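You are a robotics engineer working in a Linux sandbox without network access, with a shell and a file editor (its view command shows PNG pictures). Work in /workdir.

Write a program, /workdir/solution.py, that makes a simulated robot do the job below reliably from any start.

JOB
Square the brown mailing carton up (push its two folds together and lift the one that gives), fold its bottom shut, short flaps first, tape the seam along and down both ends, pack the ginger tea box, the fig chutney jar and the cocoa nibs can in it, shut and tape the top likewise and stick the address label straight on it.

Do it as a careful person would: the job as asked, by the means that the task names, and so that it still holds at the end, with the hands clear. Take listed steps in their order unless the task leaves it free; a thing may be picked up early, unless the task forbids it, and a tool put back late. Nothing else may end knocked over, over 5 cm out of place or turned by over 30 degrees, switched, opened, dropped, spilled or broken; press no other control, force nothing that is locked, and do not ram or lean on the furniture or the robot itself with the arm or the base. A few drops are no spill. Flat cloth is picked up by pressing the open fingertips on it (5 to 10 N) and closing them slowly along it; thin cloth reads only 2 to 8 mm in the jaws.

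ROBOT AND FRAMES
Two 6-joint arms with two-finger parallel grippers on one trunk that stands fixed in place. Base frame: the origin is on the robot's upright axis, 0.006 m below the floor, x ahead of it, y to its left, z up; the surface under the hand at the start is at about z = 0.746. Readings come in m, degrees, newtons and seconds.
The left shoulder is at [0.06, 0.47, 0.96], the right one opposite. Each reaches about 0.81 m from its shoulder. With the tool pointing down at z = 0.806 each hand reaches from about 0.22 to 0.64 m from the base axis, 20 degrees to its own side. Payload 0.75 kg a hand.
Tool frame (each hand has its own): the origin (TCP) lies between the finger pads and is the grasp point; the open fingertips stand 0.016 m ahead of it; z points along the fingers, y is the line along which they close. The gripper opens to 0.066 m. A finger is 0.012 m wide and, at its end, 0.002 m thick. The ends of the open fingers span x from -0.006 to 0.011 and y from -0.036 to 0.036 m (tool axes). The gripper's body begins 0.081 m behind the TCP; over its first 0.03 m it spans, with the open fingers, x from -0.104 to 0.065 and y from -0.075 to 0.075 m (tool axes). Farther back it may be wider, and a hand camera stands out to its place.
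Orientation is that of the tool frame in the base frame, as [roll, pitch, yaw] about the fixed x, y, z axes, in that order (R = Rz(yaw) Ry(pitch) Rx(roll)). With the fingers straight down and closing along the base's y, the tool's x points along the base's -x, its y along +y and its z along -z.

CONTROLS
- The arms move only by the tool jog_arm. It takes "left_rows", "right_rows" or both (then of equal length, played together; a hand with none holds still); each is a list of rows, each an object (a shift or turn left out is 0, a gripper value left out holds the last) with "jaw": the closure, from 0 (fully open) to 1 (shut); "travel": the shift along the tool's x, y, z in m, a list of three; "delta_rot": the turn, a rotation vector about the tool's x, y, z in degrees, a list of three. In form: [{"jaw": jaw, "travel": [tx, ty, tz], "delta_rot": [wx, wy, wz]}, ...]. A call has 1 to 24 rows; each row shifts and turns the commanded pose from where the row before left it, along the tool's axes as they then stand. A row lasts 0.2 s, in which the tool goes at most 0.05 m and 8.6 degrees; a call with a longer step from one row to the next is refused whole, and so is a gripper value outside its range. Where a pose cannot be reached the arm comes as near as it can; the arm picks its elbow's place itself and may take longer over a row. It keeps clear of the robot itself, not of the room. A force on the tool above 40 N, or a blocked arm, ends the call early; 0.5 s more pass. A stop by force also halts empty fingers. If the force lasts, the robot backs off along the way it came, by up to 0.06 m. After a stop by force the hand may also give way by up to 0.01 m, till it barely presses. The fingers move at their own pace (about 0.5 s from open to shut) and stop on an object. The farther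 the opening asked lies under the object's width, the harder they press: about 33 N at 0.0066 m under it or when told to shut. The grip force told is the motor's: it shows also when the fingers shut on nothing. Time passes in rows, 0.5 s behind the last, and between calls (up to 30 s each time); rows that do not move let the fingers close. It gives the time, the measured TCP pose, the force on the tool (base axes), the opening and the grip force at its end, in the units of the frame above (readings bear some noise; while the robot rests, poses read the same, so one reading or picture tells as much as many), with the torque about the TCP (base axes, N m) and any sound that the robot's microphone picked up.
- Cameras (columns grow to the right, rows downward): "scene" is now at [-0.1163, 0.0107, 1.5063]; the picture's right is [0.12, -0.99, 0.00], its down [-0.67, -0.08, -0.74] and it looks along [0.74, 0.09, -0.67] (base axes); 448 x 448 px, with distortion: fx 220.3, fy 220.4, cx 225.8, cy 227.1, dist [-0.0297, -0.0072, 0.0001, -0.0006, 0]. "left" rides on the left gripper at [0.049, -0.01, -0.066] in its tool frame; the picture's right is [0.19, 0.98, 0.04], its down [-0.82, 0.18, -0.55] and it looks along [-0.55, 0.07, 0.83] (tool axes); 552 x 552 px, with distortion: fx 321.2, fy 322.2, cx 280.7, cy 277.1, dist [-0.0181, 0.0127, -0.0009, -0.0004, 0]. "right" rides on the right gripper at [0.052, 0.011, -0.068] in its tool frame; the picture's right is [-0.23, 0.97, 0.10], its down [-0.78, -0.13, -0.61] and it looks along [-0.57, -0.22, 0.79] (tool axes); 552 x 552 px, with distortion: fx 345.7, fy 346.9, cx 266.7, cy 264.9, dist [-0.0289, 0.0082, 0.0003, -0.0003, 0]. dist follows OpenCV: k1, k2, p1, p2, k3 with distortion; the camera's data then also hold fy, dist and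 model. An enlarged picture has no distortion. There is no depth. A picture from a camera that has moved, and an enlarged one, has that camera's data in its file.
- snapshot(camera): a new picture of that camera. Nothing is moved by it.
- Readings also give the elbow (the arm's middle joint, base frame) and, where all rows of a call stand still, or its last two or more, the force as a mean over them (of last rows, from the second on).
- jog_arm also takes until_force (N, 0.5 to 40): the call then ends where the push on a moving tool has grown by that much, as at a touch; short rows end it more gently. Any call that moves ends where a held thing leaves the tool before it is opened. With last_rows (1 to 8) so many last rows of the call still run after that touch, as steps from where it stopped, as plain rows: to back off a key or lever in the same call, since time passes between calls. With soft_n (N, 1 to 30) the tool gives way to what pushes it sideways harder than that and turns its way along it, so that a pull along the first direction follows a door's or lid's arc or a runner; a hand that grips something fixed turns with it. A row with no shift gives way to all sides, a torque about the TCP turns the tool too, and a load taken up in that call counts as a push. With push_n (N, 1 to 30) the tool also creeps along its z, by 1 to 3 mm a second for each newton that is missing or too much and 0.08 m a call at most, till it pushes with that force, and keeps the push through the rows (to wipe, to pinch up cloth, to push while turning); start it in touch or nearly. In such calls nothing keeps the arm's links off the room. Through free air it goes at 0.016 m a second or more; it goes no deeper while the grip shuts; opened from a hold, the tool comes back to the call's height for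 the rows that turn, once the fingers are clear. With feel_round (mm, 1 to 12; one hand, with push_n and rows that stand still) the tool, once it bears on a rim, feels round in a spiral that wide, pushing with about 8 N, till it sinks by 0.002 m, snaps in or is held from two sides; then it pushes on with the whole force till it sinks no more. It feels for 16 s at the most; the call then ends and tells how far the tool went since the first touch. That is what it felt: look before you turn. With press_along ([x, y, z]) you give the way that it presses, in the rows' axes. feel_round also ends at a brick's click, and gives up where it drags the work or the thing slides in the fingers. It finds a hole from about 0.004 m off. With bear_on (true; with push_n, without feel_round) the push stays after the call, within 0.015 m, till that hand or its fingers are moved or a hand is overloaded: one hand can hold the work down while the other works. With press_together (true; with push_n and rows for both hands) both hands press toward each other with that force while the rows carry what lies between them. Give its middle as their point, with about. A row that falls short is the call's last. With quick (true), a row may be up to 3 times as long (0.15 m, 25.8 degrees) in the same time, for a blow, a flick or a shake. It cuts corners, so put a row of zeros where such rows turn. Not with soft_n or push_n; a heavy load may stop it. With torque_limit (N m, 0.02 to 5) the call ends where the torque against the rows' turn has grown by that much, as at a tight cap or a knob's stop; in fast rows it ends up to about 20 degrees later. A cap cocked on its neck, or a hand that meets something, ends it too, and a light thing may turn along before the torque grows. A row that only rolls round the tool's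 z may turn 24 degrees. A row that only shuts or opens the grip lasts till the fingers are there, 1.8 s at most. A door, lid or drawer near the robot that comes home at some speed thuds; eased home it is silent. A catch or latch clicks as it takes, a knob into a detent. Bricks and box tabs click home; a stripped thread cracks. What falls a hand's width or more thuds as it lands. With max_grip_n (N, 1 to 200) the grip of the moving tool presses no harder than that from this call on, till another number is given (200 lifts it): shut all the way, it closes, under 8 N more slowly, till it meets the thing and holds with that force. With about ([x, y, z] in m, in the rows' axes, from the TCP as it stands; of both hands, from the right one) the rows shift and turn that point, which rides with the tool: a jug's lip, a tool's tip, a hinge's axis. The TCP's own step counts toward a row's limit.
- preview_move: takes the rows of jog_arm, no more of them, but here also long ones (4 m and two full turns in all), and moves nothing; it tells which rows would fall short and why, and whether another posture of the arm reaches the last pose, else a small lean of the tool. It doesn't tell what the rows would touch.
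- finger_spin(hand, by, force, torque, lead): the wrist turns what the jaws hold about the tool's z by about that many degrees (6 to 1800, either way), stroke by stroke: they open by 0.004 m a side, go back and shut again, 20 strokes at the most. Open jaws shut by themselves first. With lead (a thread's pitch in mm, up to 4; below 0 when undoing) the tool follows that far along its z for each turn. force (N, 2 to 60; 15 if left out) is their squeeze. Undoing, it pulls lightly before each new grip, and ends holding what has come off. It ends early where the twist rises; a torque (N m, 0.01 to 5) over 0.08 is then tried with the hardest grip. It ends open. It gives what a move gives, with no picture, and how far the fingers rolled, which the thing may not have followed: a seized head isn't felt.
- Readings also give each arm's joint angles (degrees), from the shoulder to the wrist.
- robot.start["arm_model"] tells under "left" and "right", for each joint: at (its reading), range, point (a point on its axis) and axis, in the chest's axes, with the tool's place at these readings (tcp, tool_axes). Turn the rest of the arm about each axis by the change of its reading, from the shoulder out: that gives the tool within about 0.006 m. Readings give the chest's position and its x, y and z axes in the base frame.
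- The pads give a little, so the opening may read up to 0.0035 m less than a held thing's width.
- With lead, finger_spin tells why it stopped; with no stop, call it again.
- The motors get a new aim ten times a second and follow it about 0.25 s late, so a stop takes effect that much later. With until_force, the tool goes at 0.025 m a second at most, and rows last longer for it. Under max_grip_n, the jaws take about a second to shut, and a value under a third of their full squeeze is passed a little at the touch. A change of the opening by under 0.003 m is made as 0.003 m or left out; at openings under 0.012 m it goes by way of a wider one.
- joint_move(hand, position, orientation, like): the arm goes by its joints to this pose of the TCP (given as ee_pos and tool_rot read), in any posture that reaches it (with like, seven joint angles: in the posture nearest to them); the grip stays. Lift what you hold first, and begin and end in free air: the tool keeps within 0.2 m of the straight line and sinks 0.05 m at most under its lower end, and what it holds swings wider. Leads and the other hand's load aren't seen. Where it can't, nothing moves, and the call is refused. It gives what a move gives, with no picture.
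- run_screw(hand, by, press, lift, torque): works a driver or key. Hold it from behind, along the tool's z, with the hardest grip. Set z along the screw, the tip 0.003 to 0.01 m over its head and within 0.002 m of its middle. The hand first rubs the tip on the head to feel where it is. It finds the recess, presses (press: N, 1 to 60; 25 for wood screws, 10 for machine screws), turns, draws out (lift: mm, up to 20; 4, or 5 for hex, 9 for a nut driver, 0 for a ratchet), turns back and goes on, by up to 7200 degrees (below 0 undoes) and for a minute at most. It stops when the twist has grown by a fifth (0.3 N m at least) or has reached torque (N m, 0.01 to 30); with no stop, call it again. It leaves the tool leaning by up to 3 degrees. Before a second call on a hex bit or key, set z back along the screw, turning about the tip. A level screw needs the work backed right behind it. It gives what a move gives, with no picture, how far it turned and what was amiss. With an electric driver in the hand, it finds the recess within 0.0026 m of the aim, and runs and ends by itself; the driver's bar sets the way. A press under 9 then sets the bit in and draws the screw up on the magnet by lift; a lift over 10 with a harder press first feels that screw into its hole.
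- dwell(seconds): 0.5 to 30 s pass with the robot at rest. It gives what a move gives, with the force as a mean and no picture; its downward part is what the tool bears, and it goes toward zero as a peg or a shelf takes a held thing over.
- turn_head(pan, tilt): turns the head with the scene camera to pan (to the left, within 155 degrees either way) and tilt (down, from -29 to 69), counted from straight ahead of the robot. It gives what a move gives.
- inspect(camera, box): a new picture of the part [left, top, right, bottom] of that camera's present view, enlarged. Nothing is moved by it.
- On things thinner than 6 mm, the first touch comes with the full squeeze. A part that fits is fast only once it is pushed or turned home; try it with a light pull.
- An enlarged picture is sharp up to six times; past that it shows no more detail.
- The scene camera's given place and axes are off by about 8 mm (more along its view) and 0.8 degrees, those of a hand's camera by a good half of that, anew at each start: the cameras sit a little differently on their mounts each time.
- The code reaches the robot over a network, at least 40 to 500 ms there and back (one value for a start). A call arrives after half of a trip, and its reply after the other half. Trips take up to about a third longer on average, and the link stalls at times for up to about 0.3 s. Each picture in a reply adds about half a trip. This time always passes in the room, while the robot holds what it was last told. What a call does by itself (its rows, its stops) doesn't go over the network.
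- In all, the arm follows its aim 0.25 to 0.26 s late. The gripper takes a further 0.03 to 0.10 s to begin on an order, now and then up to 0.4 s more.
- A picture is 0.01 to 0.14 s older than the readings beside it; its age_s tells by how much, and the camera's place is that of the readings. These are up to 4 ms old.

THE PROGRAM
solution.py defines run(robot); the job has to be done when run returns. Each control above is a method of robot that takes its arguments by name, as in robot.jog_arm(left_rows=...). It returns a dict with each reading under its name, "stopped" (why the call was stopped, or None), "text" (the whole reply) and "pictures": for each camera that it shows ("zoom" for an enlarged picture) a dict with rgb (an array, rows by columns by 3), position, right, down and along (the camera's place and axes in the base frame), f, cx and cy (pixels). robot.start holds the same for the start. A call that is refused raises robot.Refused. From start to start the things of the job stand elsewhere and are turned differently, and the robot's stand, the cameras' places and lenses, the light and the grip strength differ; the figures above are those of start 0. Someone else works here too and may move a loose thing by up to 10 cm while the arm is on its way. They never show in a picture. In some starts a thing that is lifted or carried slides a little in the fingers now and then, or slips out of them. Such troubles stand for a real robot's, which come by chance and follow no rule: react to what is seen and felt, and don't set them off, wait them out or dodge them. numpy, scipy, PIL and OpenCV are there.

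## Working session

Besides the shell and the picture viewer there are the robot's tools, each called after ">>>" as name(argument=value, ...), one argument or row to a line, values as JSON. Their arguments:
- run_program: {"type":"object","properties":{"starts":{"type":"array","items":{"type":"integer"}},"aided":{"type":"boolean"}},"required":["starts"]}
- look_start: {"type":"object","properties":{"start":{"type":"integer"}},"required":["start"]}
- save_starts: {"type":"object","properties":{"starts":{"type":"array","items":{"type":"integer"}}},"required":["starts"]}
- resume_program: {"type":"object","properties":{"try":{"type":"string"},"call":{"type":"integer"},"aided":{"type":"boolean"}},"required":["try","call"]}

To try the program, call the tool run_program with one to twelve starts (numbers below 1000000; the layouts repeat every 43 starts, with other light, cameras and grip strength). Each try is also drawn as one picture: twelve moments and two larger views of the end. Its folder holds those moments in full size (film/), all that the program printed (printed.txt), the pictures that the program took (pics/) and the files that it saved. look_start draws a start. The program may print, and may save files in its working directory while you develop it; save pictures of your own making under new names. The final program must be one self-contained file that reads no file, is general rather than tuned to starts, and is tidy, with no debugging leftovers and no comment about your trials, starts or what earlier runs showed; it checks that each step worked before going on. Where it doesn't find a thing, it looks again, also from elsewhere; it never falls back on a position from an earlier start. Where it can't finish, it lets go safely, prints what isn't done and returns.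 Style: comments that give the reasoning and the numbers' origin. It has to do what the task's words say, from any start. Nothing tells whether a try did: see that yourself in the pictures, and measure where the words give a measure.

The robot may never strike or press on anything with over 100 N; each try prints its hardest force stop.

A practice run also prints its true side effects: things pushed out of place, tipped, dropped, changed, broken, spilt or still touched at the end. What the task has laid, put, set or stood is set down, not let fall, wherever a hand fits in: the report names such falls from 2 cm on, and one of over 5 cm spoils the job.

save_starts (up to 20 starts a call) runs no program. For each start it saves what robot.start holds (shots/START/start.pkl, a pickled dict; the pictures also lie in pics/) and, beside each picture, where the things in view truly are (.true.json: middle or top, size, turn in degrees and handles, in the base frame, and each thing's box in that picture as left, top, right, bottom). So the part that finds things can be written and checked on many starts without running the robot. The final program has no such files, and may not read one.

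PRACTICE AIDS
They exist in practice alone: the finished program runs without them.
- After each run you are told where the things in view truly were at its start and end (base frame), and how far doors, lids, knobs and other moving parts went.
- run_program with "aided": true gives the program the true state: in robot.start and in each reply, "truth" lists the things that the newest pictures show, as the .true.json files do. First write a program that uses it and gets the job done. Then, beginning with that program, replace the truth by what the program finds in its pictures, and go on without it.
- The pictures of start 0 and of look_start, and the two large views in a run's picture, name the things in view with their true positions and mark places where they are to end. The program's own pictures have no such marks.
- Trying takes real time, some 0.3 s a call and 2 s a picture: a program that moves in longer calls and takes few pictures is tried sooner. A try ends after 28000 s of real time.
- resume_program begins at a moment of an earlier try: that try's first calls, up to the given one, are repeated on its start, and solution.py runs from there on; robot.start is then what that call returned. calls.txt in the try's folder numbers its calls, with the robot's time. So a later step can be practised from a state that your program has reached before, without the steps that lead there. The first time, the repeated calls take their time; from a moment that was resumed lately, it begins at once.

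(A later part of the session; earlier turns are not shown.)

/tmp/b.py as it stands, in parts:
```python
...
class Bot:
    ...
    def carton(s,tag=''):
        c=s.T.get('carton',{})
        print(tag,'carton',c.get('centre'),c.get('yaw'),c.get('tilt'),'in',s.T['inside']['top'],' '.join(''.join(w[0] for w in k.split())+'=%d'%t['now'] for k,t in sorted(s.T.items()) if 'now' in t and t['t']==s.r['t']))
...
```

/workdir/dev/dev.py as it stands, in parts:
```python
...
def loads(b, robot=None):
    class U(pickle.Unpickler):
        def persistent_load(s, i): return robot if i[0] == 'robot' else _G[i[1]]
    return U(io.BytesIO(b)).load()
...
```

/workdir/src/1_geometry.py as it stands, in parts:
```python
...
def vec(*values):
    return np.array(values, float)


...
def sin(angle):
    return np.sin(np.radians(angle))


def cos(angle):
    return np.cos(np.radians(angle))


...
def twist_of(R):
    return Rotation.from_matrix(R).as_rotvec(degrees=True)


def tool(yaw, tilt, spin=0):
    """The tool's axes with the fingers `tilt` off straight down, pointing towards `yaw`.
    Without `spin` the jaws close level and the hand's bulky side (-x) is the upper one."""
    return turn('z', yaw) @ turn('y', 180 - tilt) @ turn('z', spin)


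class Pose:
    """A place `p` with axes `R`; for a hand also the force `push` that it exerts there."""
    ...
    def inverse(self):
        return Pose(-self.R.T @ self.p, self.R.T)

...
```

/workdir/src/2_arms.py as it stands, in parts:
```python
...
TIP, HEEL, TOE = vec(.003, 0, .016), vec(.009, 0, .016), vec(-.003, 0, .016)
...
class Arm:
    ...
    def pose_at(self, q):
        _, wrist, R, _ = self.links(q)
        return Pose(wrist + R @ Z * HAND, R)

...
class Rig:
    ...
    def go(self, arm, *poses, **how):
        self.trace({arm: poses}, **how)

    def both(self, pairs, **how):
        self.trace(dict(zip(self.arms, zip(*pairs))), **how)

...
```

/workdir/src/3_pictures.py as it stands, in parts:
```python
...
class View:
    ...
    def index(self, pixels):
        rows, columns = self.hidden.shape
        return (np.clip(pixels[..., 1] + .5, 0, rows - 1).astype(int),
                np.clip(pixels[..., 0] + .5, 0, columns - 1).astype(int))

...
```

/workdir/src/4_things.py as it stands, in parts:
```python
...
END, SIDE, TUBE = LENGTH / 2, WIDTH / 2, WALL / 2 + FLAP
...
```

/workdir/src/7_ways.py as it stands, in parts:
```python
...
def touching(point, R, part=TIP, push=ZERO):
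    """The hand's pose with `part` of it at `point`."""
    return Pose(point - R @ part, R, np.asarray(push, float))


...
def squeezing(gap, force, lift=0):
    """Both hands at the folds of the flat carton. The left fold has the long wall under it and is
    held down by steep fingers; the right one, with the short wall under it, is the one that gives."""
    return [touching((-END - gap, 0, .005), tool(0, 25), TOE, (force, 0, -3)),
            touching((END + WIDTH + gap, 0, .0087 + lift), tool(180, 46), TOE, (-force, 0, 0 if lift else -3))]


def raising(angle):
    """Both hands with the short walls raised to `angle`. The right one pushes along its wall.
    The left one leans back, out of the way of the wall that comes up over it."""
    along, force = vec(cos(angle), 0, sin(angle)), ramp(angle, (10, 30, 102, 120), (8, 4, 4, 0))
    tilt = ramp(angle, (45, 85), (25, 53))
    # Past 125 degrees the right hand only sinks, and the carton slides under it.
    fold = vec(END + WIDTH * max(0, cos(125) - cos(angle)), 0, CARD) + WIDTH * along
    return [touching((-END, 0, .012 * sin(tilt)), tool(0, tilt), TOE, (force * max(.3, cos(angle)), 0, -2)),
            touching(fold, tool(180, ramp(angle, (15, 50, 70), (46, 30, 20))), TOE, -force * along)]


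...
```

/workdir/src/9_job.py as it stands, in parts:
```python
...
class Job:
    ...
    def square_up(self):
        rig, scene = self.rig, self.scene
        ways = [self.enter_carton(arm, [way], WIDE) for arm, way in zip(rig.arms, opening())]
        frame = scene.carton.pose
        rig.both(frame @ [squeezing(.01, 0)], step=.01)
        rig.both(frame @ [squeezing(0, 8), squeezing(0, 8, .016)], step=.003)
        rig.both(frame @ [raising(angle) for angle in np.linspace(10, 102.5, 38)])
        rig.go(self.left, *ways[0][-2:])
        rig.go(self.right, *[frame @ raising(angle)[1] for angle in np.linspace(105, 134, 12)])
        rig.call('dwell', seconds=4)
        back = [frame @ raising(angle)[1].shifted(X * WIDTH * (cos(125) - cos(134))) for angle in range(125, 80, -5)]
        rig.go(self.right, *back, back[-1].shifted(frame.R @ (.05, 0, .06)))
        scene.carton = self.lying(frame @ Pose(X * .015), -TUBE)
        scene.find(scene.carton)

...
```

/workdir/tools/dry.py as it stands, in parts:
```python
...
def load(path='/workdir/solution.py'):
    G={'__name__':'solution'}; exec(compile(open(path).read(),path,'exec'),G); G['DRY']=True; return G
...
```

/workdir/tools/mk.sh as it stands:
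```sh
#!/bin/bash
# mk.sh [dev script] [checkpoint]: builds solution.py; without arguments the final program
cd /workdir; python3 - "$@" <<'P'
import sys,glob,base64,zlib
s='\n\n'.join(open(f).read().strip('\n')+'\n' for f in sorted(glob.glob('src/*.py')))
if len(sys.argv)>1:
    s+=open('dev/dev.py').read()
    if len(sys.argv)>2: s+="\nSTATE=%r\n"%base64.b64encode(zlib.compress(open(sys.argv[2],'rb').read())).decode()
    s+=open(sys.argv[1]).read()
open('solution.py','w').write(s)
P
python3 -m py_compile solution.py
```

```bash
cd /workdir && R=runs/053_start16; ls $R $R/film; sed -n 90,110p $R/calls.txt | cut -c1-200; head -30 $R/printed.txt | cut -c1-170
```

```text
runs/053_start16:
calls.txt
ck01_62.pkl
ck02_93.pkl
film
film.png
fit061_0.jpg
fit062_0.jpg
fit065_0.jpg
fit074_0.jpg
fit077_0.jpg
fit087_0.jpg
fit093_0.jpg
fit105_0.jpg
fit106_0.jpg
fit107_0.jpg
fits.pkl
log.pkl
pics
printed.txt
solution.py

runs/053_start16/film:
00_0s.png
01_20s.png
02_35s.png
03_55s.png
04_79s.png
05_104s.png
06_123s.png
07_163s.png
08_194s.png
09_235s.png
10_264s.png
11_309s.png
90 261.2 s jog_arm
91 264.0 s jog_arm
92 267.9 s jog_arm
93 268.1 s inspect
94 271.2 s jog_arm
95 276.8 s jog_arm
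96 278.1 s jog_arm
97 280.7 s jog_arm
98 283.4 s jog_arm
99 289.1 s jog_arm
100 292.7 s jog_arm
101 295.0 s jog_arm
102 298.2 s jog_arm
103 302.9 s dwell
104 306.6 s jog_arm
105 306.8 s inspect
106 307.6 s inspect
107 308.3 s inspect
== 0 survey n=0 t=0
  10 look carton q0.82 (0.443 -0.149 -100) moved [-1.  0.] 
        true tilt 0 yaw -101.0 mid [ 0.426 -0.207  0.744] front [0.44, -0.133, 0.739] 
  56 look carton q0.88 (0.441 -0.133 -101) moved [ 0. -0.] 
        true tilt 0 yaw -101.0 mid [ 0.426 -0.207  0.744] front [0.44, -0.133, 0.739] 
  57 look tape gun q0.79 (0.431 -0.573 -35) moved [ 1. -0.]  err [-0.  1.] -0 
  58 look label feeder q0.90 (0.564 0.143 -70) moved [-1. -1.]  err [ 2. -1.] 0 
  59 look leaflet q0.95 (0.606 -0.222 -2) moved [ 1. -1.]  err [ 3. -3.] 0 
  60 look ginger tea box q0.90 (0.276 0.129 -34) moved [ 0. -0.] length=0.0852 width=0.0416 height=0.052 err [5. 0.] -0 [0.085, 0.042, 0.057]
  61 look cocoa nibs can q0.97 (0.343 0.207 -90) moved [-0. -0.] width=0.06 height=0.0656 err [ 4. -0.] 0 [0.058, 0.058, 0.067]
  62 look fig chutney jar q0.94 (0.412 0.118 -90) moved [1. 0.] width=0.0529 height=0.066 err [ 2. -1.] -0 [0.052, 0.052, 0.066]
== 1 make_room n=62 t=148
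  63 enter left 0.007 #0 [-61.   9. 118.  13.  38. -37.]
  65 look ginger tea box(hand) q0.85 (0.278 0.127 -34) moved [ 1. -2.] length=0.0769 width=0.0421 height=0.0563 err [ 7. -2.] 0 [0.085, 0.042, 0.057]
  74 look ginger tea box(hand) q0.86 (0.461 0.245 61) moved [1. 5.] length=0.0758 width=0.0423 height=0.056 err [6. 4.] 1 [0.085, 0.042, 0.057]
  75 enter left 0.020 #2 [-44.  32.  75.   0.  72. -15.]
  77 look fig chutney jar(hand) q0.84 (0.413 0.119 -90) moved [1. 1.] width=0.053 height=0.0661 err [3. 0.] -0 [0.052, 0.052, 0.066]
  87 look fig chutney jar(hand) q0.81 (0.236 0.183 75) moved [-4.  3.] width=0.05 height=0.0663 err [2. 0.] -0 [0.052, 0.052, 0.066]
  87 enter left 0.018 #1 [-47.  50.  57. -26.  46.  48.]
  89 enter right 0.020 #0 [ 25.  18. 107.   0.  55.  35.]
  93 look carton q0.88 (0.409 -0.101 -82) moved [-2.  2.] 
        true tilt 0 yaw -82.0 mid [ 0.418 -0.175  0.744] front [0.407, -0.101, 0.739] bbf=0 btf=0 bw=178 fbf=0 ftf=0 lbf=0 ltf=0 lw=2
== 2 square_up n=93 t=268
  93 enter left 0.008 #0 [-48.  35.  85. -22.  40.  49.]
  94 enter right 0.016 #0 [  -8.   30.  106. -132.  -68.   46.]
  105 look carton q0.43 (0.404 -0.101 -80) moved [-7. 15.] skew=95.1 near=-0.126
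        true tilt 0 yaw -81.0 mid [ 0.421 -0.172  0.744] front [0.41, -0.098, 0.739] bbf=0 btf=0 bw=178 fbf=0 ftf=0 lbf=0 ltf=0 lw=2
  106 look carton q0.52 (0.289 -0.119 -81) moved [-122.   -3.] skew=93.6 near=-0.126
        true tilt 0 yaw -81.0 mid [ 0.421 -0.172  0.744] front [0.41, -0.098, 0.739] bbf=0 btf=0 bw=178 fbf=0 ftf=0 lbf=0 ltf=0 lw=2
  107 look carton q0.55 (0.290 -0.122 -80) moved [ 1. -3.] skew=95.3 near=-0.126
```

View /workdir/runs/053_start16/film.png

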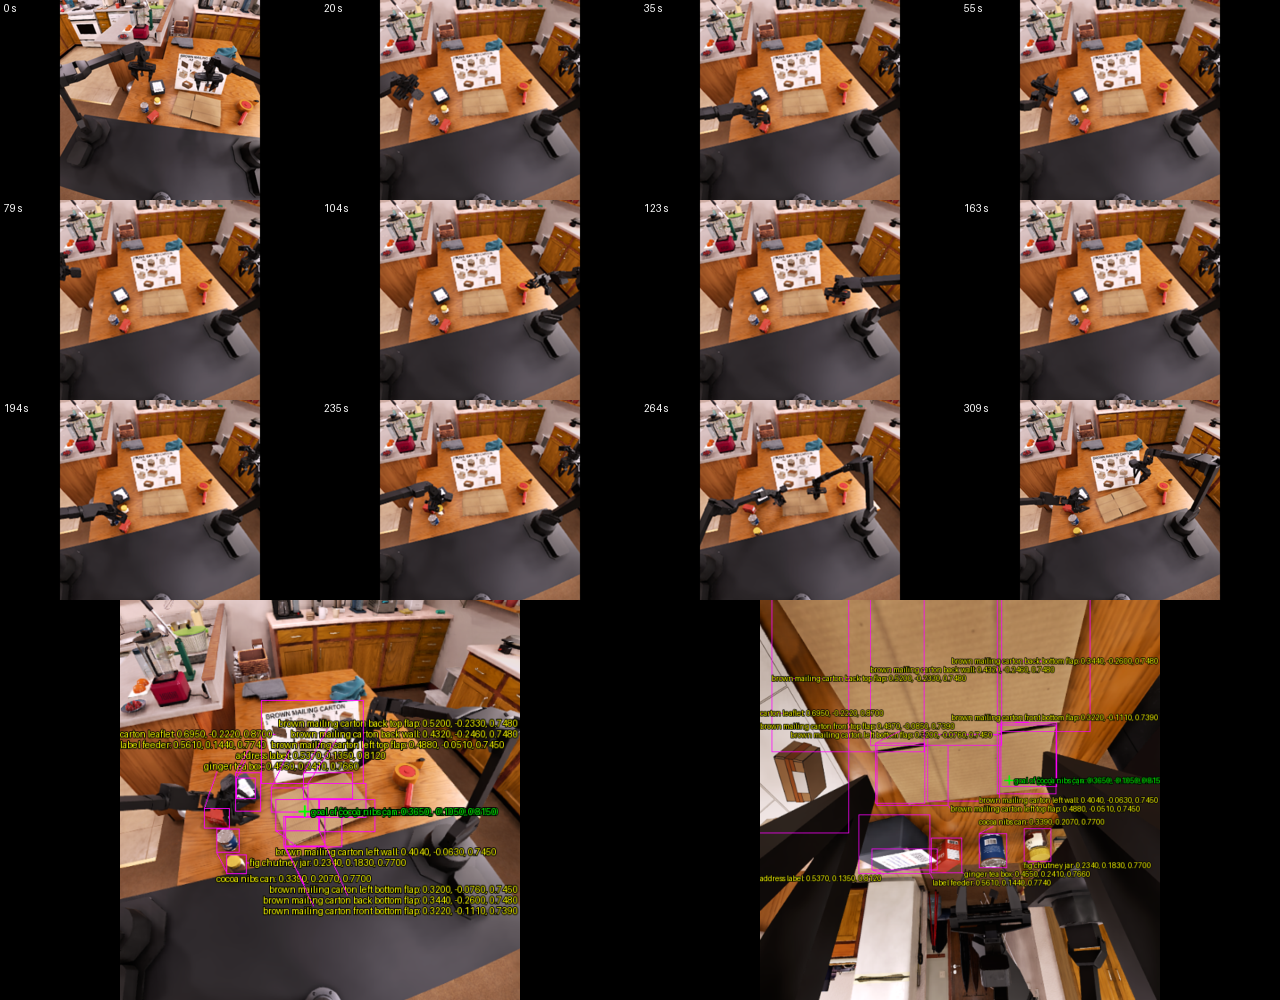

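```bash
cd /workdir && cat > tools/lg.py <<'P'
#!/usr/bin/env python3
# lg.py run checkpoint first last: the hands' logged places in the carton's frame
import sys; sys.path.insert(0,'/workdir/tools'); from lab import *
import glob
R=sorted(glob.glob('/workdir/runs/%s*'%sys.argv[1]))[-1]; ck=sys.argv[2] if '/' in sys.argv[2] else glob.glob(R+'/ck%02d_*'%int(sys.argv[2]))[0]
job,n,T,k=loads(open(ck,'rb').read()); F=job.scene.carton.pose; Fi=F.inverse(); print(R,F.p,F.yaw)
for n,side,motors,read,slide,push,q,w,force in pickle.load(open(R+'/log.pkl','rb')):
    if int(sys.argv[3])<=n<=int(sys.argv[4]):
        a=getattr(job,side); P=lambda q:Fi@a.pose_at(q+a.offset)
        print(n,side[0],'aim',np.round(1000*(P(q)@a.point),1),'off',np.round(1000*(P(read)@a.point-P(q)@a.point),1),'motors',np.round(1000*(P(motors)@a.point-P(q)@a.point)),'rot',np.round(twist_of(P(read).R@P(q).R.T),1),'push',np.round(Fi.R@push,1),'felt',np.round(-Fi.R@force,1))
P
chmod +x tools/lg.py; tools/lg.py 053 2 60 104; ls old; cat tools/dry.py
```

```text
/workdir/runs/053_start16 [ 0.4091 -0.1012  0.7373] -82.47706285823101
63 r aim [ 522.8 -232.6  326.7] off [ 0.7 -1.  -0.2] motors [ 2. -0. -1.] rot [-0.3 -0.4  0.3] push [0. 0. 0.] felt [-0.4 -1.8 -5.7]
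64 l aim [-244.7  -99.9  123.9] off [-3.  -0.  -0.4] motors [ 1. -0.  1.] rot [0.  0.3 0.4] push [0. 0. 0.] felt [ 0.7  0.2 -3.6]
66 l aim [-242.3  -98.9   23.9] off [-2.1 -0.6  0.9] motors [ 0. -0.  1.] rot [0.1 0.1 0.2] push [0. 0. 0.] felt [-2.4 -0.9 -4.8]
67 l aim [-242.3  -98.9   23.9] off [-2.1 -2.  -0.4] motors [ 0. -0.  1.] rot [-0.2 -0.1 -0.2] push [0. 0. 0.] felt [-0.3  0.5 -7.7]
68 l aim [-242.3  -98.9  123.9] off [0.2 0.3 0.3] motors [ 9.  2. 18.] rot [0.2 0.1 0.2] push [0. 0. 0.] felt [-0.  -1.   7.9]
70 l aim [-333.3   96.4  123.9] off [-0.8  0.8  2.7] motors [2. 6. 9.] rot [ 0.4 -0.4 -0. ] push [0. 0. 0.] felt [8.1 9.1 1.6]
71 l aim [-333.3   96.4   23.9] off [-2.3 -0.9 -0. ] motors [-1.  2.  3.] rot [ 0.2 -0.2  0.1] push [ 0.  0. -2.] felt [-2.1 -0.9 -3.2]
72 l aim [-333.3   96.4   23.9] off [-3.2 -2.1 -2.5] motors [-1.  2.  3.] rot [-0.1  0.1  0.1] push [ 0.  0. -2.] felt [ 4.2  4.4 -2.7]
73 l aim [-333.3   96.4  123.9] off [-1.2  0.  -2. ] motors [ 4.  6. 21.] rot [-0.   0.   0.5] push [0. 0. 0.] felt [0.2 0.7 5.8]
75 r aim [ 522.8 -232.6  326.7] off [ 1.2 -0.6 -0.6] motors [ 2. -0. -1.] rot [-0.3 -0.4  0.3] push [0. 0. 0.] felt [ 0.3 -0.8 -4.5]
76 l aim [-219.2   29.4  138. ] off [ 0.3 -0.2  4. ] motors [5. 1. 9.] rot [ 0.4 -0.3  0.2] push [0. 0. 0.] felt [10.4  8.4  1.1]
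78 l aim [-219.9   30.3   38. ] off [-0.7 -0.6  2. ] motors [1. 2. 5.] rot [-0.1 -0.2 -0.1] push [0. 0. 0.] felt [-2.2 -1.2 -4.6]
79 l aim [-219.9   30.3   38. ] off [-0.7 -0.6 -0.2] motors [1. 2. 5.] rot [ 0.1 -0.3  0. ] push [0. 0. 0.] felt [-1.2 -1.9 -4.6]
80 l aim [-219.9   30.3  138. ] off [-1.8 -1.9 -5.2] motors [ 5.  4. 25.] rot [-0.6  0.3  0.3] push [0. 0. 0.] felt [ 0.2 -0.5  9.2]
83 l aim [-298.6 -129.1  138. ] off [-1.7 -1.1 -2.8] motors [ 3.  1. 11.] rot [0.1 0.4 0. ] push [0. 0. 0.] felt [-11.   -5.3   3.1]
84 l aim [-298.6 -129.1   38. ] off [-2.3 -1.1  3.3] motors [-1.  0. -0.] rot [ 0.3 -0.  -0.4] push [ 0.  0. -2.] felt [  4.7   1.5 -16.8]
85 l aim [-298.6 -129.1   38. ] off [-3.5 -1.7 -2. ] motors [-1.  0. -0.] rot [0.  0.4 0. ] push [ 0.  0. -2.] felt [ 0.7 -0.3 -4. ]
86 l aim [-298.6 -129.1  138. ] off [ 1.  -1.2 -0.9] motors [ 7.  2. 14.] rot [ 0.3 -0.3 -0.2] push [0. 0. 0.] felt [0.8 1.  6.3]
89 l aim [-35.5  53.2 101.4] off [-0.1  0.1  5.8] motors [ 5.  5. 16.] rot [ 0.5 -0.5 -0.1] push [0. 0. 0.] felt [13.8 10.2 -2.4]
90 r aim [199.2 -19.8 102. ] off [-0.1 -0.5 -0.2] motors [-2.  0.  1.] rot [-0.1  0.1 -0. ] push [0. 0. 0.] felt [-0.3 -1.5 -3.5]
91 l aim [-35.5  53.2  11.4] off [-2.7 -1.7  0.4] motors [-0.  1.  1.] rot [-0.1  0.2 -0.4] push [ 0.  0. -6.] felt [ 6.1  3.4 -9. ]
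91 r aim [199.2 -19.8  12. ] off [-0.  -2.5  0.9] motors [-1. -4. -3.] rot [-0.3  0.3 -0.2] push [ 0.  0. -6.] felt [ -0.8   1.7 -16.4]
92 l aim [-73.5   4.4 101.4] off [-0.5 -1.5 -5. ] motors [ 8.  3. 29.] rot [0.  0.6 0.1] push [0. 0. 0.] felt [-0.4  0.3  7.5]
92 r aim [172.3   6.4 102. ] off [ 1.4 -1.7 -3.6] motors [-2.  8. 19.] rot [-0.2 -0.2  0.1] push [0. 0. 0.] felt [0.5 2.7 7.1]
94 l aim [-125.8    0.    82.5] off [-1.2 -2.  -4. ] motors [ 3.  3. 21.] rot [-0.3  0.3  0. ] push [0. 0. 0.] felt [-11.2  -6.8   5.5]
96 r aim [274.9   0.   84.4] off [ 1.5  0.2 -0.1] motors [ 1. -1.  2.] rot [ 0.  -0.4 -0. ] push [0. 0. 0.] felt [ 0.3 -2.1 -2.4]
97 l aim [-125.8   -0.     2.5] off [-4.  -2.2  0.1] motors [3. 4. 5.] rot [-0.5  0.4  0.1] push [ 0.  0. -3.] felt [10.2  7.6 -8.5]
97 r aim [274.9   0.    4.4] off [ 2.3 -0.6  0.5] motors [2. 7. 1.] rot [ 0.1 -0.4 -0.2] push [ 0.  0. -3.] felt [  1.4  13.5 -14. ]
98 l aim [-115.8   -0.     2.5] off [ 5.9 -0.4  5.8] motors [16. -0. 13.] rot [ 1.4 -0.8 -0.7] push [ 8.  0. -3.] felt [16.3  5.9 -8.6]
98 r aim [264.9  -0.   20.4] off [-3.8 -6.1 -2.2] motors [-12.  -1.  15.] rot [-0.8  0.7  1.1] push [-8. -0.  0.] felt [-8.4 -8.6  9.3]
100 l aim [-114.     0.     4.8] off [-0.9 -1.4  0.4] motors [-0.  0.  2.] rot [0.4 0.  0.1] push [ 1.2  0.  -2. ] felt [-1.8 -0.6 -4.9]
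100 r aim [ 83.5   0.  148.2] off [ 3.4 -1.2 -5.5] motors [-0.  4.  2.] rot [-0.3 -0.5  0.1] push [ 0.8  0.  -3.8] felt [-4.9 11.  -0.7]
101 l aim [-174.    -0.   124.8] off [-1.3 -2.6 -2.9] motors [ 1.  2. 16.] rot [-0.1  0.4  0. ] push [0. 0. 0.] felt [-7.9 -5.5  5. ]
102 r aim [ 29.8   0.  109.6] off [-1.6 -0.2  0.4] motors [-3.  0.  4.] rot [-0.   0.   0.2] push [0. 0. 0.] felt [ 1.2 -4.  -3.4]
104 r aim [197.3   0.  211.2] off [ 1.1 -0.7 -4.2] motors [ 1.  4. 18.] rot [-0.5 -0.4 -0.1] push [0. 0. 0.] felt [0.3 2.  7.9]
base.py
cal_ba.py
cal_match.py
calib_off.py
e1.py
e10.py
e11.py
e12.py
e13.py
e14.py
e15.py
e16.py
e17.py
e18.py
e19.py
e2.py
e20.py
e21.py
e22.py
e23.py
e24.py
e25.py
e26.py
e3.py
e4.py
e5.py
e6.py
e7.py
e8.py
e9.py
#!/usr/bin/env python3
# dry run of solution.py against a kinematic stub: dry.py [start ...]
import sys,pickle,json,numpy as np,os,glob,cv2,time
from scipy.spatial.transform import Rotation as Ro
def load(path='/workdir/solution.py'):
    G={'__name__':'solution'}; exec(compile(open(path).read(),path,'exec'),G); G['DRY']=True; return G
def survey(st):
    f=sorted(glob.glob(f'/workdir/runs/*_start{st}/survey.pkl')); return pickle.load(open(f[-1],'rb')) if f else None
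def axes(p): return np.column_stack([p['right'],p['down'],p['along']])
def Kof(p): return np.array([[p['f'],0,p['cx']],[0,p['f'],p['cy']],[0,0,1]])
class Stub:
    class Refused(Exception): pass
    def __init__(s,G,st):
        s.st=st; s.G=G; s.start=S=pickle.load(open(f'/workdir/shots/{st}/start.pkl','rb')); s.D=survey(st)
        s.truth=list(s.D['T0'].values()) if s.D else json.load(open(f'/workdir/shots/{st}/pics/000_scene.true.json'))['things']
        S['truth']=s.truth
        s.arm={h:G['Arm'](h) for h in('left','right')}; s.t=0; s.pics=0; s.calls=0
        s.q={h:np.delete(S[h+'_joint angles'],2)*a.mirror for h,a in s.arm.items()}; s.w={h:.066 for h in s.arm}
        s.cmd={h:a.pose_at(s.q[h]) for h,a in s.arm.items()}
    def reply(s,**k):
        s.calls+=1; s.t+=.3; r=dict(text='',stopped=None,t=round(s.t,1),**k)
        for h,a in s.arm.items():
            q=s.q[h]-a.lag(s.q[h],np.zeros(3)); r[h+'_joint angles']=np.insert(q*a.mirror,2,0).tolist(); r[h+'_grip_width']=s.w[h]; r[h+'_ee_pos']=a.pose_at(q).p.tolist(); r[h+'_force']=[0,0,0]
        return r
    def set(s,h,pose,like):
        a=s.arm[h]; S=[a.solve([pose],b)[0][0] for b in(1,-1)]; s.cmd[h]=pose
        s.q[h]=min(S,key=lambda q:np.abs(q-like).max())
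        if np.linalg.norm(a.pose_at(s.q[h]).p-pose.p)>.001: print('STUB out of reach',h,pose.p)
    def joint_move(s,hand,position,orientation,like):
        json.dumps([position,orientation,like]); s.t+=1
        s.set(hand,s.G['Pose'](position,Ro.from_euler('xyz',orientation,degrees=True).as_matrix()),np.delete(like,2)*s.arm[hand].mirror); return s.reply()
    def jog_arm(s,**kw):
        json.dumps(kw); n=set()
        for h in s.arm:
            for r in kw.get(h+'_rows',[]):
                n.add(len(kw[h+'_rows'])); t,w=np.array(r.get('travel',[0,0,0.])),np.array(r.get('delta_rot',[0,0,0.]))
                if np.linalg.norm(t)>.05 or np.linalg.norm(w)>8.6: raise s.Refused('row too long')
                s.set(h,s.cmd[h]@s.G['Pose'](t,s.G['twist'](w)),s.q[h])
                if 'jaw' in r: s.w[h]=.066*(1-r['jaw'])
        assert len(n)==1 and 1<=max(n)<=24; s.t+=.2*max(n)+.5; return s.reply()
    def dwell(s,seconds): s.t+=seconds; return s.reply()
    def turn_head(s,pan,tilt): return s.reply()
    def snapshot(s,camera):
        s.pics+=1; return s.reply(pictures={camera:s.D['scene'] if s.D and camera=='scene' else s.start['pictures'][camera]},truth=s.truth)
    def inspect(s,camera,box):
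        json.dumps(box); s.pics+=1
        if not s.D: return s.reply(pictures={'zoom':s.start['pictures']['scene']},truth=s.truth)
        if camera!='scene':
            h,q,p=min((e for e in s.D['hand'] if e[0]==camera),key=lambda e:np.abs(e[1]-s.q[camera]).max())
            r=s.reply(pictures={'zoom':p},truth=s.truth)
            if np.abs(q-s.q[camera]).max()<8: r[h+'_joint angles']=np.insert(q*s.arm[h].mirror,2,0).tolist()
            return r
        return s.reply(pictures={'zoom':synth(s.D,box)},truth=s.truth)
def synth(D,box):
    c=D['scene']; l,t,r,b=box; k=448/max(r-l,b-t)
    p=dict(position=c['position'],right=c['right'],down=c['down'],along=c['along'],f=c['f']*k,cx=(c['cx']+.5-l)*k-.5,cy=(c['cy']+.5-t)*k-.5)
    out=np.zeros((448,448,3),np.uint8)
    for q in [c]+D['over']+D['tiles']:
        H=Kof(p)@axes(p).T@axes(q)@np.linalg.inv(Kof(q)); k=q['f']/p['f']
        im=cv2.GaussianBlur(q['rgb'],(0,0),.45*k) if k>1.5 else q['rgb']
        m=cv2.warpPerspective(np.pad(np.ones((444,444),np.uint8),2),H,(448,448),flags=cv2.INTER_NEAREST)>0
        if m.any(): out[m]=cv2.warpPerspective(im,H,(448,448),flags=cv2.INTER_CUBIC)[m]
    return dict(p,rgb=out)
if __name__=='__main__':
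    os.makedirs('/tmp/dry',exist_ok=True); os.chdir('/tmp/dry')
    for st in sys.argv[1:] or ['16']:
        G=load(); R=Stub(G,st); t=time.time(); G['run'](R); print(f'== dry {st}: {R.calls} calls, {R.pics} pics, sim {R.t:.0f} s, cpu {time.time()-t:.0f} s',flush=True)
```

```bash
cd /workdir && grep -ln "def opening\|def square\|open_box\|def open" old/*.py; grep -n "134" old/*.py | cut -c1-200 | head; 
```

```text
(no output)
```

```bash
cd /workdir && grep -n "^def " old/e*.py | cut -c1-110 | head -70; wc -c old/e*.py | head -40
```

```text
old/e1.py:1:def run(robot):
old/e10.py:2:def touch(p,n,R,F=0*Z):
old/e10.py:5:def run(robot):
old/e11.py:1:def run(robot):
old/e12.py:1:def run(robot):
old/e13.py:1:def run(robot):
old/e14.py:1:def run(robot):
old/e15.py:1:def run(robot):
old/e16.py:1:def run(robot):
old/e17.py:1:def run(robot):
old/e18.py:1:def run(robot):
old/e19.py:1:def run(robot):
old/e2.py:1:def run(robot):
old/e20.py:1:def run(robot):
old/e21.py:1:def run(robot):
old/e22.py:1:def run(robot):
old/e23.py:1:def run(robot):
old/e24.py:1:def run(robot):
old/e25.py:1:def run(robot):
old/e26.py:1:def run(robot):
old/e3.py:1:def run(robot):
old/e4.py:1:def run(robot):
old/e5.py:1:def run(robot):
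old/e6.py:1:def run(robot):
old/e7.py:1:def run(robot):
old/e8.py:1:def run(robot):
old/e9.py:1:def run(robot):
  935 old/e1.py
 1700 old/e10.py
  966 old/e11.py
  805 old/e12.py
  805 old/e13.py
 1035 old/e14.py
  917 old/e15.py
 2254 old/e16.py
 1318 old/e17.py
 1360 old/e18.py
  868 old/e19.py
  480 old/e2.py
 1375 old/e20.py
  904 old/e21.py
  975 old/e22.py
 1016 old/e23.py
 1333 old/e24.py
  748 old/e25.py
 1874 old/e26.py
  931 old/e3.py
 1060 old/e4.py
 1458 old/e5.py
  941 old/e6.py
  996 old/e7.py
 1078 old/e8.py
  898 old/e9.py
29030 total
```

```bash
cd /workdir && for i in 3 4 5 6 7 8; do echo "--- $i"; cat old/e$i.py; done; ls runs | head -12; for r in 003 004 005 006; do head -14 runs/${r}_*/printed.txt | cut -c1-220; done
```

```text
--- 3
def run(robot):
    b=Bot(robot); D=[]; rng=np.random.default_rng(0)
    qc={h:A(0,10,85,0,80,0) for h in SH}
    for h in SH: b.jm(h,*fk(h,qc[h]),q=qc[h])
    for i in range(60):
        paths={}; old=dict(qc)
        for h in SH:
            while 1:
                q=qc[h]+rng.uniform(-1,1,6)*A(20,25,30,40,30,50)*rng.choice([1,1,.15])
                p,R=fk(h,q)
                if abs(q[0])<30 and -20<q[1]<60 and 20<q[2]<140 and abs(q[3])<110 and 20<q[4]<110 and abs(q[5])<150 and p[2]>.93 and p[0]<.58 and (p-R[:,2]*.2)[2]>.93 and abs(p[1])>.2: break
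            n=int(np.ceil(np.abs(q-qc[h]).sum()/7))+1
            paths[h]=[fk(h,qc[h]+(q-qc[h])*k/n) for k in range(1,n+1)]; qc[h]=q
        r=b.play(paths)
        r2=robot.dwell(seconds=1.0) if i%4==0 else r
        for h in SH: D.append((h,old[h],qc[h],b.q(h),r[h+'_force'],r[h+'_wrist_torque'],q6(h,r2[h+'_joint angles'])))
    pickle.dump(D,open('joints.pkl','wb'))
--- 4
def run(robot):
    b=begin(robot); c=b.T['carton']; zt=b.zt=c['foot_top_z'][0]
    u=hd(c['yaw']); v=np.cross(Z,u); C=A(*c['centre'][:2],zt)
    b.head(-15,52)
    def look(tag): b.zoom(C+u*.05+Z*.08,.27); b.carton(tag); b.st('left'); b.st('right')
    RL=lambda a: frame(lean(u,35+a*.22),v); RR=lambda a: frame(lean(-u,max(0,17-a*.3)),-v)
    L=C-u*.11; F=C+u*.26; SIDE=A(-.005,0,.008)
    b.jm('left',*at(L-u*.015+Z*.1,RL(0))); b.jm('right',*at(F+u*.015+Z*.1,RR(0)))
    b.both((at(L-u*.018,RL(0),LOW),at(F+u*.02+Z*.011,RR(0),SIDE)),v=.01); b.st('left'); b.st('right')
    def arc(a,sq=.004):
        s=u*.04*min(a,60)/60
        return (at(L-u*.002+s+Z*.001,RL(a),LOW),at(C+s+u*(.11-sq+.003)+(u*np.cos(rad(a))+Z*np.sin(rad(a)))*.146+Z*.006*(1-a/120),RR(a),SIDE))
    b.both(arc(2),v=.003); look('touch')
    for a0,a1 in [(3,15),(15,60),(60,100)]:
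        b.both(*[arc(a) for a in np.arange(a0,a1+.1,1 if a0<10 else 2.5)]); look('arc%d'%a1)
    b.by('right',u*.06+Z*.01,v=.005); look('rel')
    b.by('left',-u*.03+Z*.05,v=.005); look('rel')
    ck(b,'sq')
--- 5
def run(robot):
    b=Bot(robot); c=b.T['carton']; zt=c['foot_top_z'][0]; rng=np.random.default_rng(1); D=[]
    park={'left':A(.3,.55,1.05),'right':A(.25,-.75,1.08)}
    for h in SH: b.jm(h,park[h],DOWN)
    b.head(-15,52)
    for P in [A(.42,.15,zt),A(.42,-.2,zt),A(.45,-.5,zt),A(.68,-.2,.85)]:
        D.append(('scene',b.zoom(P,.2),None,None))
    for h in SH:
        for i in range(20):
            while 1:
                P=A(rng.uniform(.3,.6),rng.uniform(-.25,.25)-(h=='right')*.3,zt)
                d=lean(hd(rng.uniform(-120,120)),rng.uniform(0,60))
                R=frame(d,hd(rng.uniform(0,360)))@rot(Y,33)
                p=P-d*rng.uniform(.2,.3)
                S=ik(h,p,R)
                if S and p[0]<.48 and p[0]>.22 and p[2]>zt+.16 and (p-R@Z*.2)[2]>zt+.2 and (p-R@Z*.2)[0]<.52 and np.all(S[0]>LO+12) and np.all(S[0]<HI-12) and S[0][2]>30 and abs(S[0][4])>15:
                    try: b.jm(h,p,R,q=S[rng.integers(len(S))]); break
                    except robot.Refused as e: print('ref')
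            b.note(robot.dwell(seconds=.5))
            pic=b.snap(h); D.append((h,pic,b.q(h),b.pose(h)))
            if i%5==0:
                for d in (A(.02,.02,.02),-A(.02,.02,.02)):
                    try: b.go(h,p+d,p,p,p)
                    except RuntimeError: b.sync(h); continue
                    pic=b.snap(h); D.append((h,pic,b.q(h),b.pose(h)))
        b.jm(h,park[h],DOWN,q=np.zeros(6))
    pickle.dump(D,open('cal.pkl','wb'))
--- 6
def run(robot):
    b=begin(robot); c=b.T['carton']; zt=b.zt=c['foot_top_z'][0]
    u=hd(c['yaw']); v=np.cross(Z,u); C=A(*c['centre'][:2],zt)
    b.head(-15,52)
    def look(tag): b.zoom(C+u*.05+Z*.08,.27); b.carton(tag); b.st('left'); b.st('right')
    RL=frame(lean(u,25),v); RR=frame(lean(-u,46),-v)
    L=C-u*.1104; F=C+u*.2607; UPC=A(-.003,0,.016)
    b.jm('left',*at(L-u*.015+Z*.1,RL,UPC)); b.jm('right',*at(F+u*.015+Z*.1,RR,UPC))
    b.both((at(L-u*.01+Z*.005,RL,UPC,-3*Z),at(F+u*.01+Z*.0087,RR,UPC,-3*Z)),v=.01); b.st('left'); b.st('right')
    ck(b,'pre')
    for f in (8,14,20,26):
        b.both((at(L+Z*.005,RL,UPC,-3*Z+f*u),at(F+Z*.0087,RR,UPC,-3*Z-f*u)),v=.003); look('push%d'%f)
        b.both((at(L+Z*.005,RL,UPC,-3*Z+f*u),at(F+Z*.025-u*.001,RR,UPC,-f*u)),v=.003); look('lift%d'%f)
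        if b.T['left wall']['now']>4: break
        b.both((at(L+Z*.005,RL,UPC,-3*Z+f*u),at(F+Z*.0087,RR,UPC,-3*Z-f*u)),v=.003)
    ck(b,'sq')
--- 7
def run(robot):
    b=begin(robot); c=b.T['carton']; zt=b.zt
    u=hd(c['yaw']); v=np.cross(Z,u); C=A(*c['centre'][:2],zt)
    def look(tag): b.zoom(C+u*.08+Z*.08,.27); b.carton(tag); b.st('left'); b.st('right')
    RL=lambda t: frame(lean(u,t),v); RR=lambda t: frame(lean(-u,t),-v)
    UPC=A(-.003,0,.016)
    w=lambda a: u*np.cos(rad(a))+Z*np.sin(rad(a))
    I=np.interp
    def arc(a,k=None,f=None):
        k=a if k is None else k
        L=C-u*.1104+Z*.0035+(u*.07-v*.04)*I(k,[15,55],[0,1]); B=L+u*.2208
        F=B+w(a)*.1503; f=I(k,[10,30],[8,4]); t=I(k,[45,85],[25,53]); hc=.012*np.sin(rad(t))-.0035
        return (at(L+Z*hc,RL(t),UPC,u*f*max(.3,np.cos(rad(a)))-2*Z),
                at(F,RR(I(k,[15,50,70],[46,30,20])),UPC,-w(a)*f))
    b.both(*[arc(a) for a in np.arange(10,102.6,2.5)]); look('102')
    ck(b,'sq102')
    b.by('right',u*.03+Z*.03,v=.005); look('rel')
    b.note(b.robot.dwell(seconds=10)); look('wait')
    b.by('left',-u*.02+Z*.01,v=.005); look('rel')
    ck(b,'sq')
--- 8
def run(robot):
    b=begin(robot); c=b.T['carton']; zt=b.zt
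    u=hd(c['yaw']); v=np.cross(Z,u); C=A(*c['centre'][:2],zt); C0=C.copy()
    def look(tag): b.zoom(C0+Z*.08,.27); b.carton(tag); b.st('right')
    RR=lambda t: frame(lean(-u,t),-v)
    UPC=A(-.003,0,.016)
    w=lambda a: u*np.cos(rad(a))+Z*np.sin(rad(a))
    I=np.interp
    p=b.des['left'][0]; b.go('left',p-u*.03+Z*.02,p-u*.06+Z*.12,p-u*.2+Z*.2); look('left off')
    B=C+u*.1104+Z*.0035
    def arc(a):
        F=B+w(a)*.1503+u*max(0,np.cos(rad(125))-np.cos(rad(a)))*.15
        return at(F,RR(20),UPC,-w(a)*I(a,[102,120],[4,0]))
    b.go('right',*[arc(a) for a in np.arange(105,135.1,2.5)]); look('135')
    ck(b,'135')
    b.go('right',*[arc(a) for a in np.arange(135,160.1,2.5)]); look('160')
    c=b.T['carton']; p=b.des['right'][0]
    b.go('right',*[p+(w(a)-w(160))*.15+Z*(160-a)*.0003 for a in np.arange(160,120,-2)]); look('back120')
    b.go('right',*[p+(w(a)-w(160))*.15+Z*(160-a)*.0003 for a in np.arange(120,90,-2)]); look('back90')
    b.note(b.robot.dwell(seconds=10)); look('wait')
    ck(b,'sq')
002_start0
003_start0
004_start0
005_start0
006_start17
007_start16
007_start3
008_start16
009_start16
009_start5
010_start16
011_start16
t: 8.7
left_ee_pos: [0.3534, 0.4988, 1.0431]
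left_tool_rot: [-179.9, -1.2, 179.9]
left_force: [10.1, 0.6, 3.8]
left_wrist_torque: [-0.02, -0.31, 0.01]
left_grip_width: 0.0659
left_finger_force: 0.1
left_joint angles: [-5.6, -11.2, 0.0, 105.6, 0.0, 86.8, -5.8]
left_elbow: [0.0601, 0.4701, 1.266]
right_ee_pos: [0.3999, -0.4721, 0.9506]
right_tool_rot: [179.9, -0.3, 179.7]
right_force: [2.3, -0.2, 4.8]
right_wrist_torque: [-0.1, 0.36, 0.01]
right_grip_width: 0.0659
[0.5663, -0.4259, 0.8843]
[0.5067, -0.4258, 0.8741]
[0.5343, -0.5007, 0.8684]
[0.5644, -0.3868, 0.8681]
it found no way there; nothing moved
[ 0.0001  0.0005 -0.0002] [array([-42.5734,  15.5059,  80.6566,   0.0361,  84.6852, -42.5738])]
[ 0.0001  0.0001 -0.0003] [array([52.653 , 20.6647, 63.5044, -0.1074, 96.63  , 52.6389])]
 l t 1.6 p [0.3506 0.4481 0.993 ] err [ 0.6 -1.9 -7. ] rot [0.1 1.7 0.1] F [10.0, -2.1, 2.3] w 0.0659
 r t 3.1 p [ 0.3991 -0.2992  0.9366] err [ -0.9   0.8 -13.4] rot [-1.1  1.9  0. ] F [12.4, 6.7, 0.1] w 0.0659
zero r t 4.0 p [ 0.3989 -0.2997  0.9362] err [ -1.1   0.3 -13.8] rot [-1.1  2.  -0.1] F [13.4, 7.5, 1.7] w 0.0659
zero r t 4.8 p [ 0.3989 -0.2997  0.9362] err [ -1.1   0.3 -13.8] rot [-1.1  2.  -0.1] F [12.1, 7.5, 0.7] w 0.0659
zero r t 5.6 p [ 0.3989 -0.2997  0.9362] err [ -1.1   0.3 -13.8] rot [-1.1  2.  -0.1] F [13.8, 6.5, 0.8] w 0.0659
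[0.    0.    0.003] r t 6.4 p [ 0.3991 -0.2997  0.9372] err [ -0.9   0.3 -15.8] rot [-1.   1.8 -0.1] F [8.3, 5.2, -3.2] w 0.0659
[0.    0.    0.003] r t 7.3 p [ 0.397  -0.3008  0.9403] err [ -3.   -0.8 -15.7] rot [-1.1  2.   0. ] F [3.5, 2.6, -5.0] w 0.0659
[0.    0.    0.003] r t 8.1 p [ 0.3957 -0.3016  0.9415] err [ -4.3  -1.6 -17.5] rot [-1.3  2.3 -0.1] F [0.8, 0.7, -7.1] w 0.0659
[0.    0.    0.003] r t 8.9 p [ 0.3962 -0.3013  0.9438] err [ -3.8  -1.3 -18.2] rot [-1.3  2.4 -0.1] F [-1.0, -0.8, -9.4] w 0.0659
[0.   0.   0.02] r t 9.7 p [ 0.3973 -0.3005  0.9631] err [ -2.7  -0.5 -18.9] rot [-1.3  2.3  0. ] F [-1.1, 0.1, -7.4] w 0.0659
[-0.    -0.    -0.003] r t 10.6 p [ 0.3976 -0.3007  0.964 ] err [ -2.4  -0.7 -15. ] rot [-1.3  2.2 -0.1] F [2.2, 1.5, -2.3] w 0.0659
[-0.    -0.    -0.003] r t 11.4 p [ 0.3991 -0.2997  0.9639] err [ -0.9   0.3 -12.1] rot [-1.   1.8  0. ] F [7.8, 3.2, 0.7] w 0.0659
   TXT taken
 r t 6.3 p [0.3153 0.0017 1.0306] err [  3.1   2.6 -19.4] rot [-1.8  0.7  0.1] F [9.3, 8.6, -4.7] w 0.0661
[ 99.8396 248.3444] [[ 92.247   91.93  ]
 [120.4724 247.0839]
 [-54.5073 254.5453]]
[ 99.7272 248.6938] [[ 92.1328  92.2673]
 [120.377  247.3855]
 [-54.6345 254.8948]]
 r t 10.7 p [0.3142 0.0012 1.0308] err [  2.    2.1 -19.2] rot [-1.8  0.5  0.1] F [6.7, 10.3, -3.3] w 0.0
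[100.6257 248.621 ] [[121.0371 247.4665]
 [108.0847 402.481 ]
 [-54.0123 254.8558]]
[100.6257 248.621 ] [[121.037  247.2324]
 [108.1235 402.4364]
```

```bash
cd /workdir && cat > tools/ed.py <<'P'
"""sub(old, new): replace once in whichever src/dev file holds it"""
import glob
def sub(old,new):
    hits=[f for f in glob.glob('/workdir/src/*.py')+['/workdir/dev/go.py','/workdir/dev/dev.py'] if old in open(f).read()]
    assert len(hits)==1 and open(hits[0]).read().count(old)==1,(hits,old)
    s=open(hits[0]).read(); open(hits[0],'w').write(s.replace(old,new))
def cut(start,end,new):
    """replace from `start` up to (not including) `end`"""
    hits=[f for f in glob.glob('/workdir/src/*.py')+['/workdir/dev/go.py'] if start in open(f).read()]
    assert len(hits)==1 and open(hits[0]).read().count(start)==1,(hits,start)
    s=open(hits[0]).read(); a=s.index(start); b=s.index(end,a+len(start)) if end else len(s); open(hits[0],'w').write(s[:a]+new+s[b:])
P
cat > /tmp/p.py <<'P'
import sys; sys.path.insert(0,'/workdir/tools'); from ed import *
sub("TOE, (force, 0, -3)),","TOE, (force, 0, -max(3, 1.3 * force))),")
sub("""    return [touching((-END, 0, .012 * sin(tilt)), tool(0, tilt), TOE, (force * max(.3, cos(angle)), 0, -2)),""",
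"""    return [touching((-END, 0, .012 * sin(tilt)), tool(0, tilt), TOE, force * max(.4, cos(angle)) * vec(1, 0, -1.3)),""")
sub("""        rig.both(frame @ [squeezing(0, 8), squeezing(0, 8, .016)], step=.003)""","""        frame = frame @ Pose(X * .004)
        rig.both(frame @ [squeezing(0, 2), squeezing(0, 8), squeezing(0, 8, .016)], step=.003)""")
P
python3 /tmp/p.py; tools/mk.sh dev/go.py runs/053_start16/ck02_93.pkl; OMP_NUM_THREADS=1 tools/dry.py 16 | tail -3
```

```text
== 18 lay_gun n=270 t=605
  270 enter right 0.020 #0 [ -9.   5. 142. 115. -14. -93.]
== dry 16: 182 calls, 0 pics, sim 622 s, cpu 7 s
```

>>> resume_program(
  try="053_start16",
  call=93,
  aided=true,
)

```text
start 16: the program ran to its end; ended at 309 s after 14 calls; force stops 0; side effects: none; picture: runs/054_start16/film.png
truly, at the start (base frame, m): brown mailing carton middle [0.44, -0.133, 0.739], turned -101.0 degrees; ginger tea box middle [0.271, 0.129, 0.766], turned -34.0 degrees; brown mailing carton inside top [0.396, -0.124, 0.815], turned -101.0 degrees; fig chutney jar middle [0.41, 0.119, 0.77], turned -80.0 degrees; cocoa nibs can middle [0.339, 0.207, 0.77], turned -114.0 degrees; address label middle [0.537, 0.135, 0.812], turned -70.0 degrees; brown mailing carton front bottom flap middle [0.352, -0.116, 0.739], turned to 0.0 degrees (shut 90.0, open 0.0); brown mailing carton back bottom flap middle [0.324, -0.263, 0.748], turned to 0.0 degrees (shut 90.0, open 0.0); brown mailing carton back wall middle [0.412, -0.28, 0.748], turned to 178.0 degrees (shut 90.0, open 0.0); brown mailing carton left bottom flap middle [0.363, -0.082, 0.745], turned to 0.0 degrees (shut 90.0, open 0.0); brown mailing carton left wall middle [0.446, -0.098, 0.745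], turned to 2.0 degrees (shut 90.0, open 0.0); brown mailing carton front top flap middle [0.527, -0.149, 0.739], turned to 0.0 degrees (shut 90.0, open 0.0); brown mailing carton back top flap middle [0.499, -0.296, 0.748], turned to 0.0 degrees (shut 90.0, open 0.0); brown mailing carton left top flap middle [0.53, -0.114, 0.745], turned to 0.0 degrees (shut 90.0, open 0.0); label feeder middle [0.561, 0.144, 0.774], turned -70.0 degrees; carton leaflet middle [0.695, -0.222, 0.87], turned -92.0 degrees
truly, at the end (base frame, m): brown mailing carton middle [0.412, -0.107, 0.739], turned -83.0 degrees; ginger tea box middle [0.455, 0.241, 0.766], turned 60.0 degrees; brown mailing carton inside top [0.368, -0.112, 0.815], turned -83.0 degrees; fig chutney jar middle [0.234, 0.183, 0.77], turned 86.0 degrees; cocoa nibs can middle [0.339, 0.207, 0.77], turned -114.0 degrees; address label middle [0.537, 0.135, 0.812], turned -70.0 degrees; brown mailing carton left wall middle [0.408, -0.072, 0.745], turned to 2.0 degrees (shut 90.0, open 0.0); brown mailing carton left bottom flap middle [0.323, -0.082, 0.745], turned to 0.0 degrees (shut 90.0, open 0.0); brown mailing carton back wall middle [0.43, -0.255, 0.748], turned to 178.0 degrees (shut 90.0, open 0.0); label feeder middle [0.561, 0.144, 0.774], turned -70.0 degrees; brown mailing carton left top flap middle [0.492, -0.062, 0.745], turned to 0.0 degrees (shut 90.0, open 0.0); brown mailing carton back bottom flap middle [0.342, -0.266, 0.748], turned to 0.0 degrees (shut 90.0, open 0.0); brown mailing carton back top flap middle [0.518, -0.245, 0.748], turned to 0.0 degrees (shut 90.0, open 0.0); brown mailing carton front bottom flap middle [0.324, -0.117, 0.739], turned to 0.1 degrees (shut 90.0, open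 0.0); brown mailing carton front top flap middle [0.5, -0.096, 0.739], turned to 0.0 degrees (shut 90.0, open 0.0); carton leaflet middle [0.695, -0.222, 0.87], turned -92.0 degrees
truly, parts that move: brown mailing carton front bottom flap turns from 90 (shut) to 0 (open) degrees: 0 at the start, 0 to 0.1 on the way, 0.1 at the end; brown mailing carton back bottom flap turns from 90 (shut) to 0 (open) degrees: 0 at the start, 0 to 0 on the way, 0 at the end; brown mailing carton back wall turns from 90 (shut) to 0 (open) degrees: 178 at the start, 178 to 178 on the way, 178 at the end; brown mailing carton left bottom flap turns from 90 (shut) to 0 (open) degrees: 0 at the start, 0 to 0 on the way, 0 at the end; brown mailing carton left wall turns from 90 (shut) to 0 (open) degrees: 2 at the start, 2 to 2 on the way, 2 at the end; brown mailing carton front top flap turns from 90 (shut) to 0 (open) degrees: 0 at the start, 0 to 0 on the way, 0 at the end; brown mailing carton back top flap turns from 90 (shut) to 0 (open) degrees: 0 at the start, 0 to 0 on the way, 0 at the end; brown mailing carton left top flap turns from 90 (shut) to 0 (open) degrees: 0 at the start, 0 to 0 on the way, 0 at the end
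== 2 square_up n=93 t=268
  93 enter left 0.008 #0 [-48.  35.  85. -22.  40.  49.]
  94 enter right 0.016 #0 [  -8.   30.  106. -132.  -68.   46.]
  105 look carton q0.42 (0.407 -0.109 -85) moved [-4. 11.] skew=92.4 near=-0.126
        true tilt 0 yaw -83.0 mid [ 0.421 -0.181  0.744] front [0.412, -0.107, 0.739] bbf=0 btf=0 bw=178 fbf=0 ftf=0 lbf=0 ltf=0 lw=2
  106 look carton q0.50 (0.293 -0.125 -83) moved [-119.   -5.] skew=93.7 near=-0.126
        true tilt 0 yaw -83.0 mid [ 0.421 -0.181  0.744] front [0.412, -0.107, 0.739] bbf=0 btf=0 bw=178 fbf=0 ftf=0 lbf=0 ltf=0 lw=2
  107 look carton q0.53 (0.290 -0.120 -84) moved [-3.  5.] skew=92.5 near=-0.126
        true tilt 0 yaw -83.0 mid [ 0.421 -0.181  0.744] front [0.412, -0.107, 0.739] bbf=0 btf=0 bw=178 fbf=0 ftf=0 lbf=0 ltf=0 lw=2
TROUBLE the carton is not to be seen as it should be [('square_up', 1509), ('find', 1012)]
```

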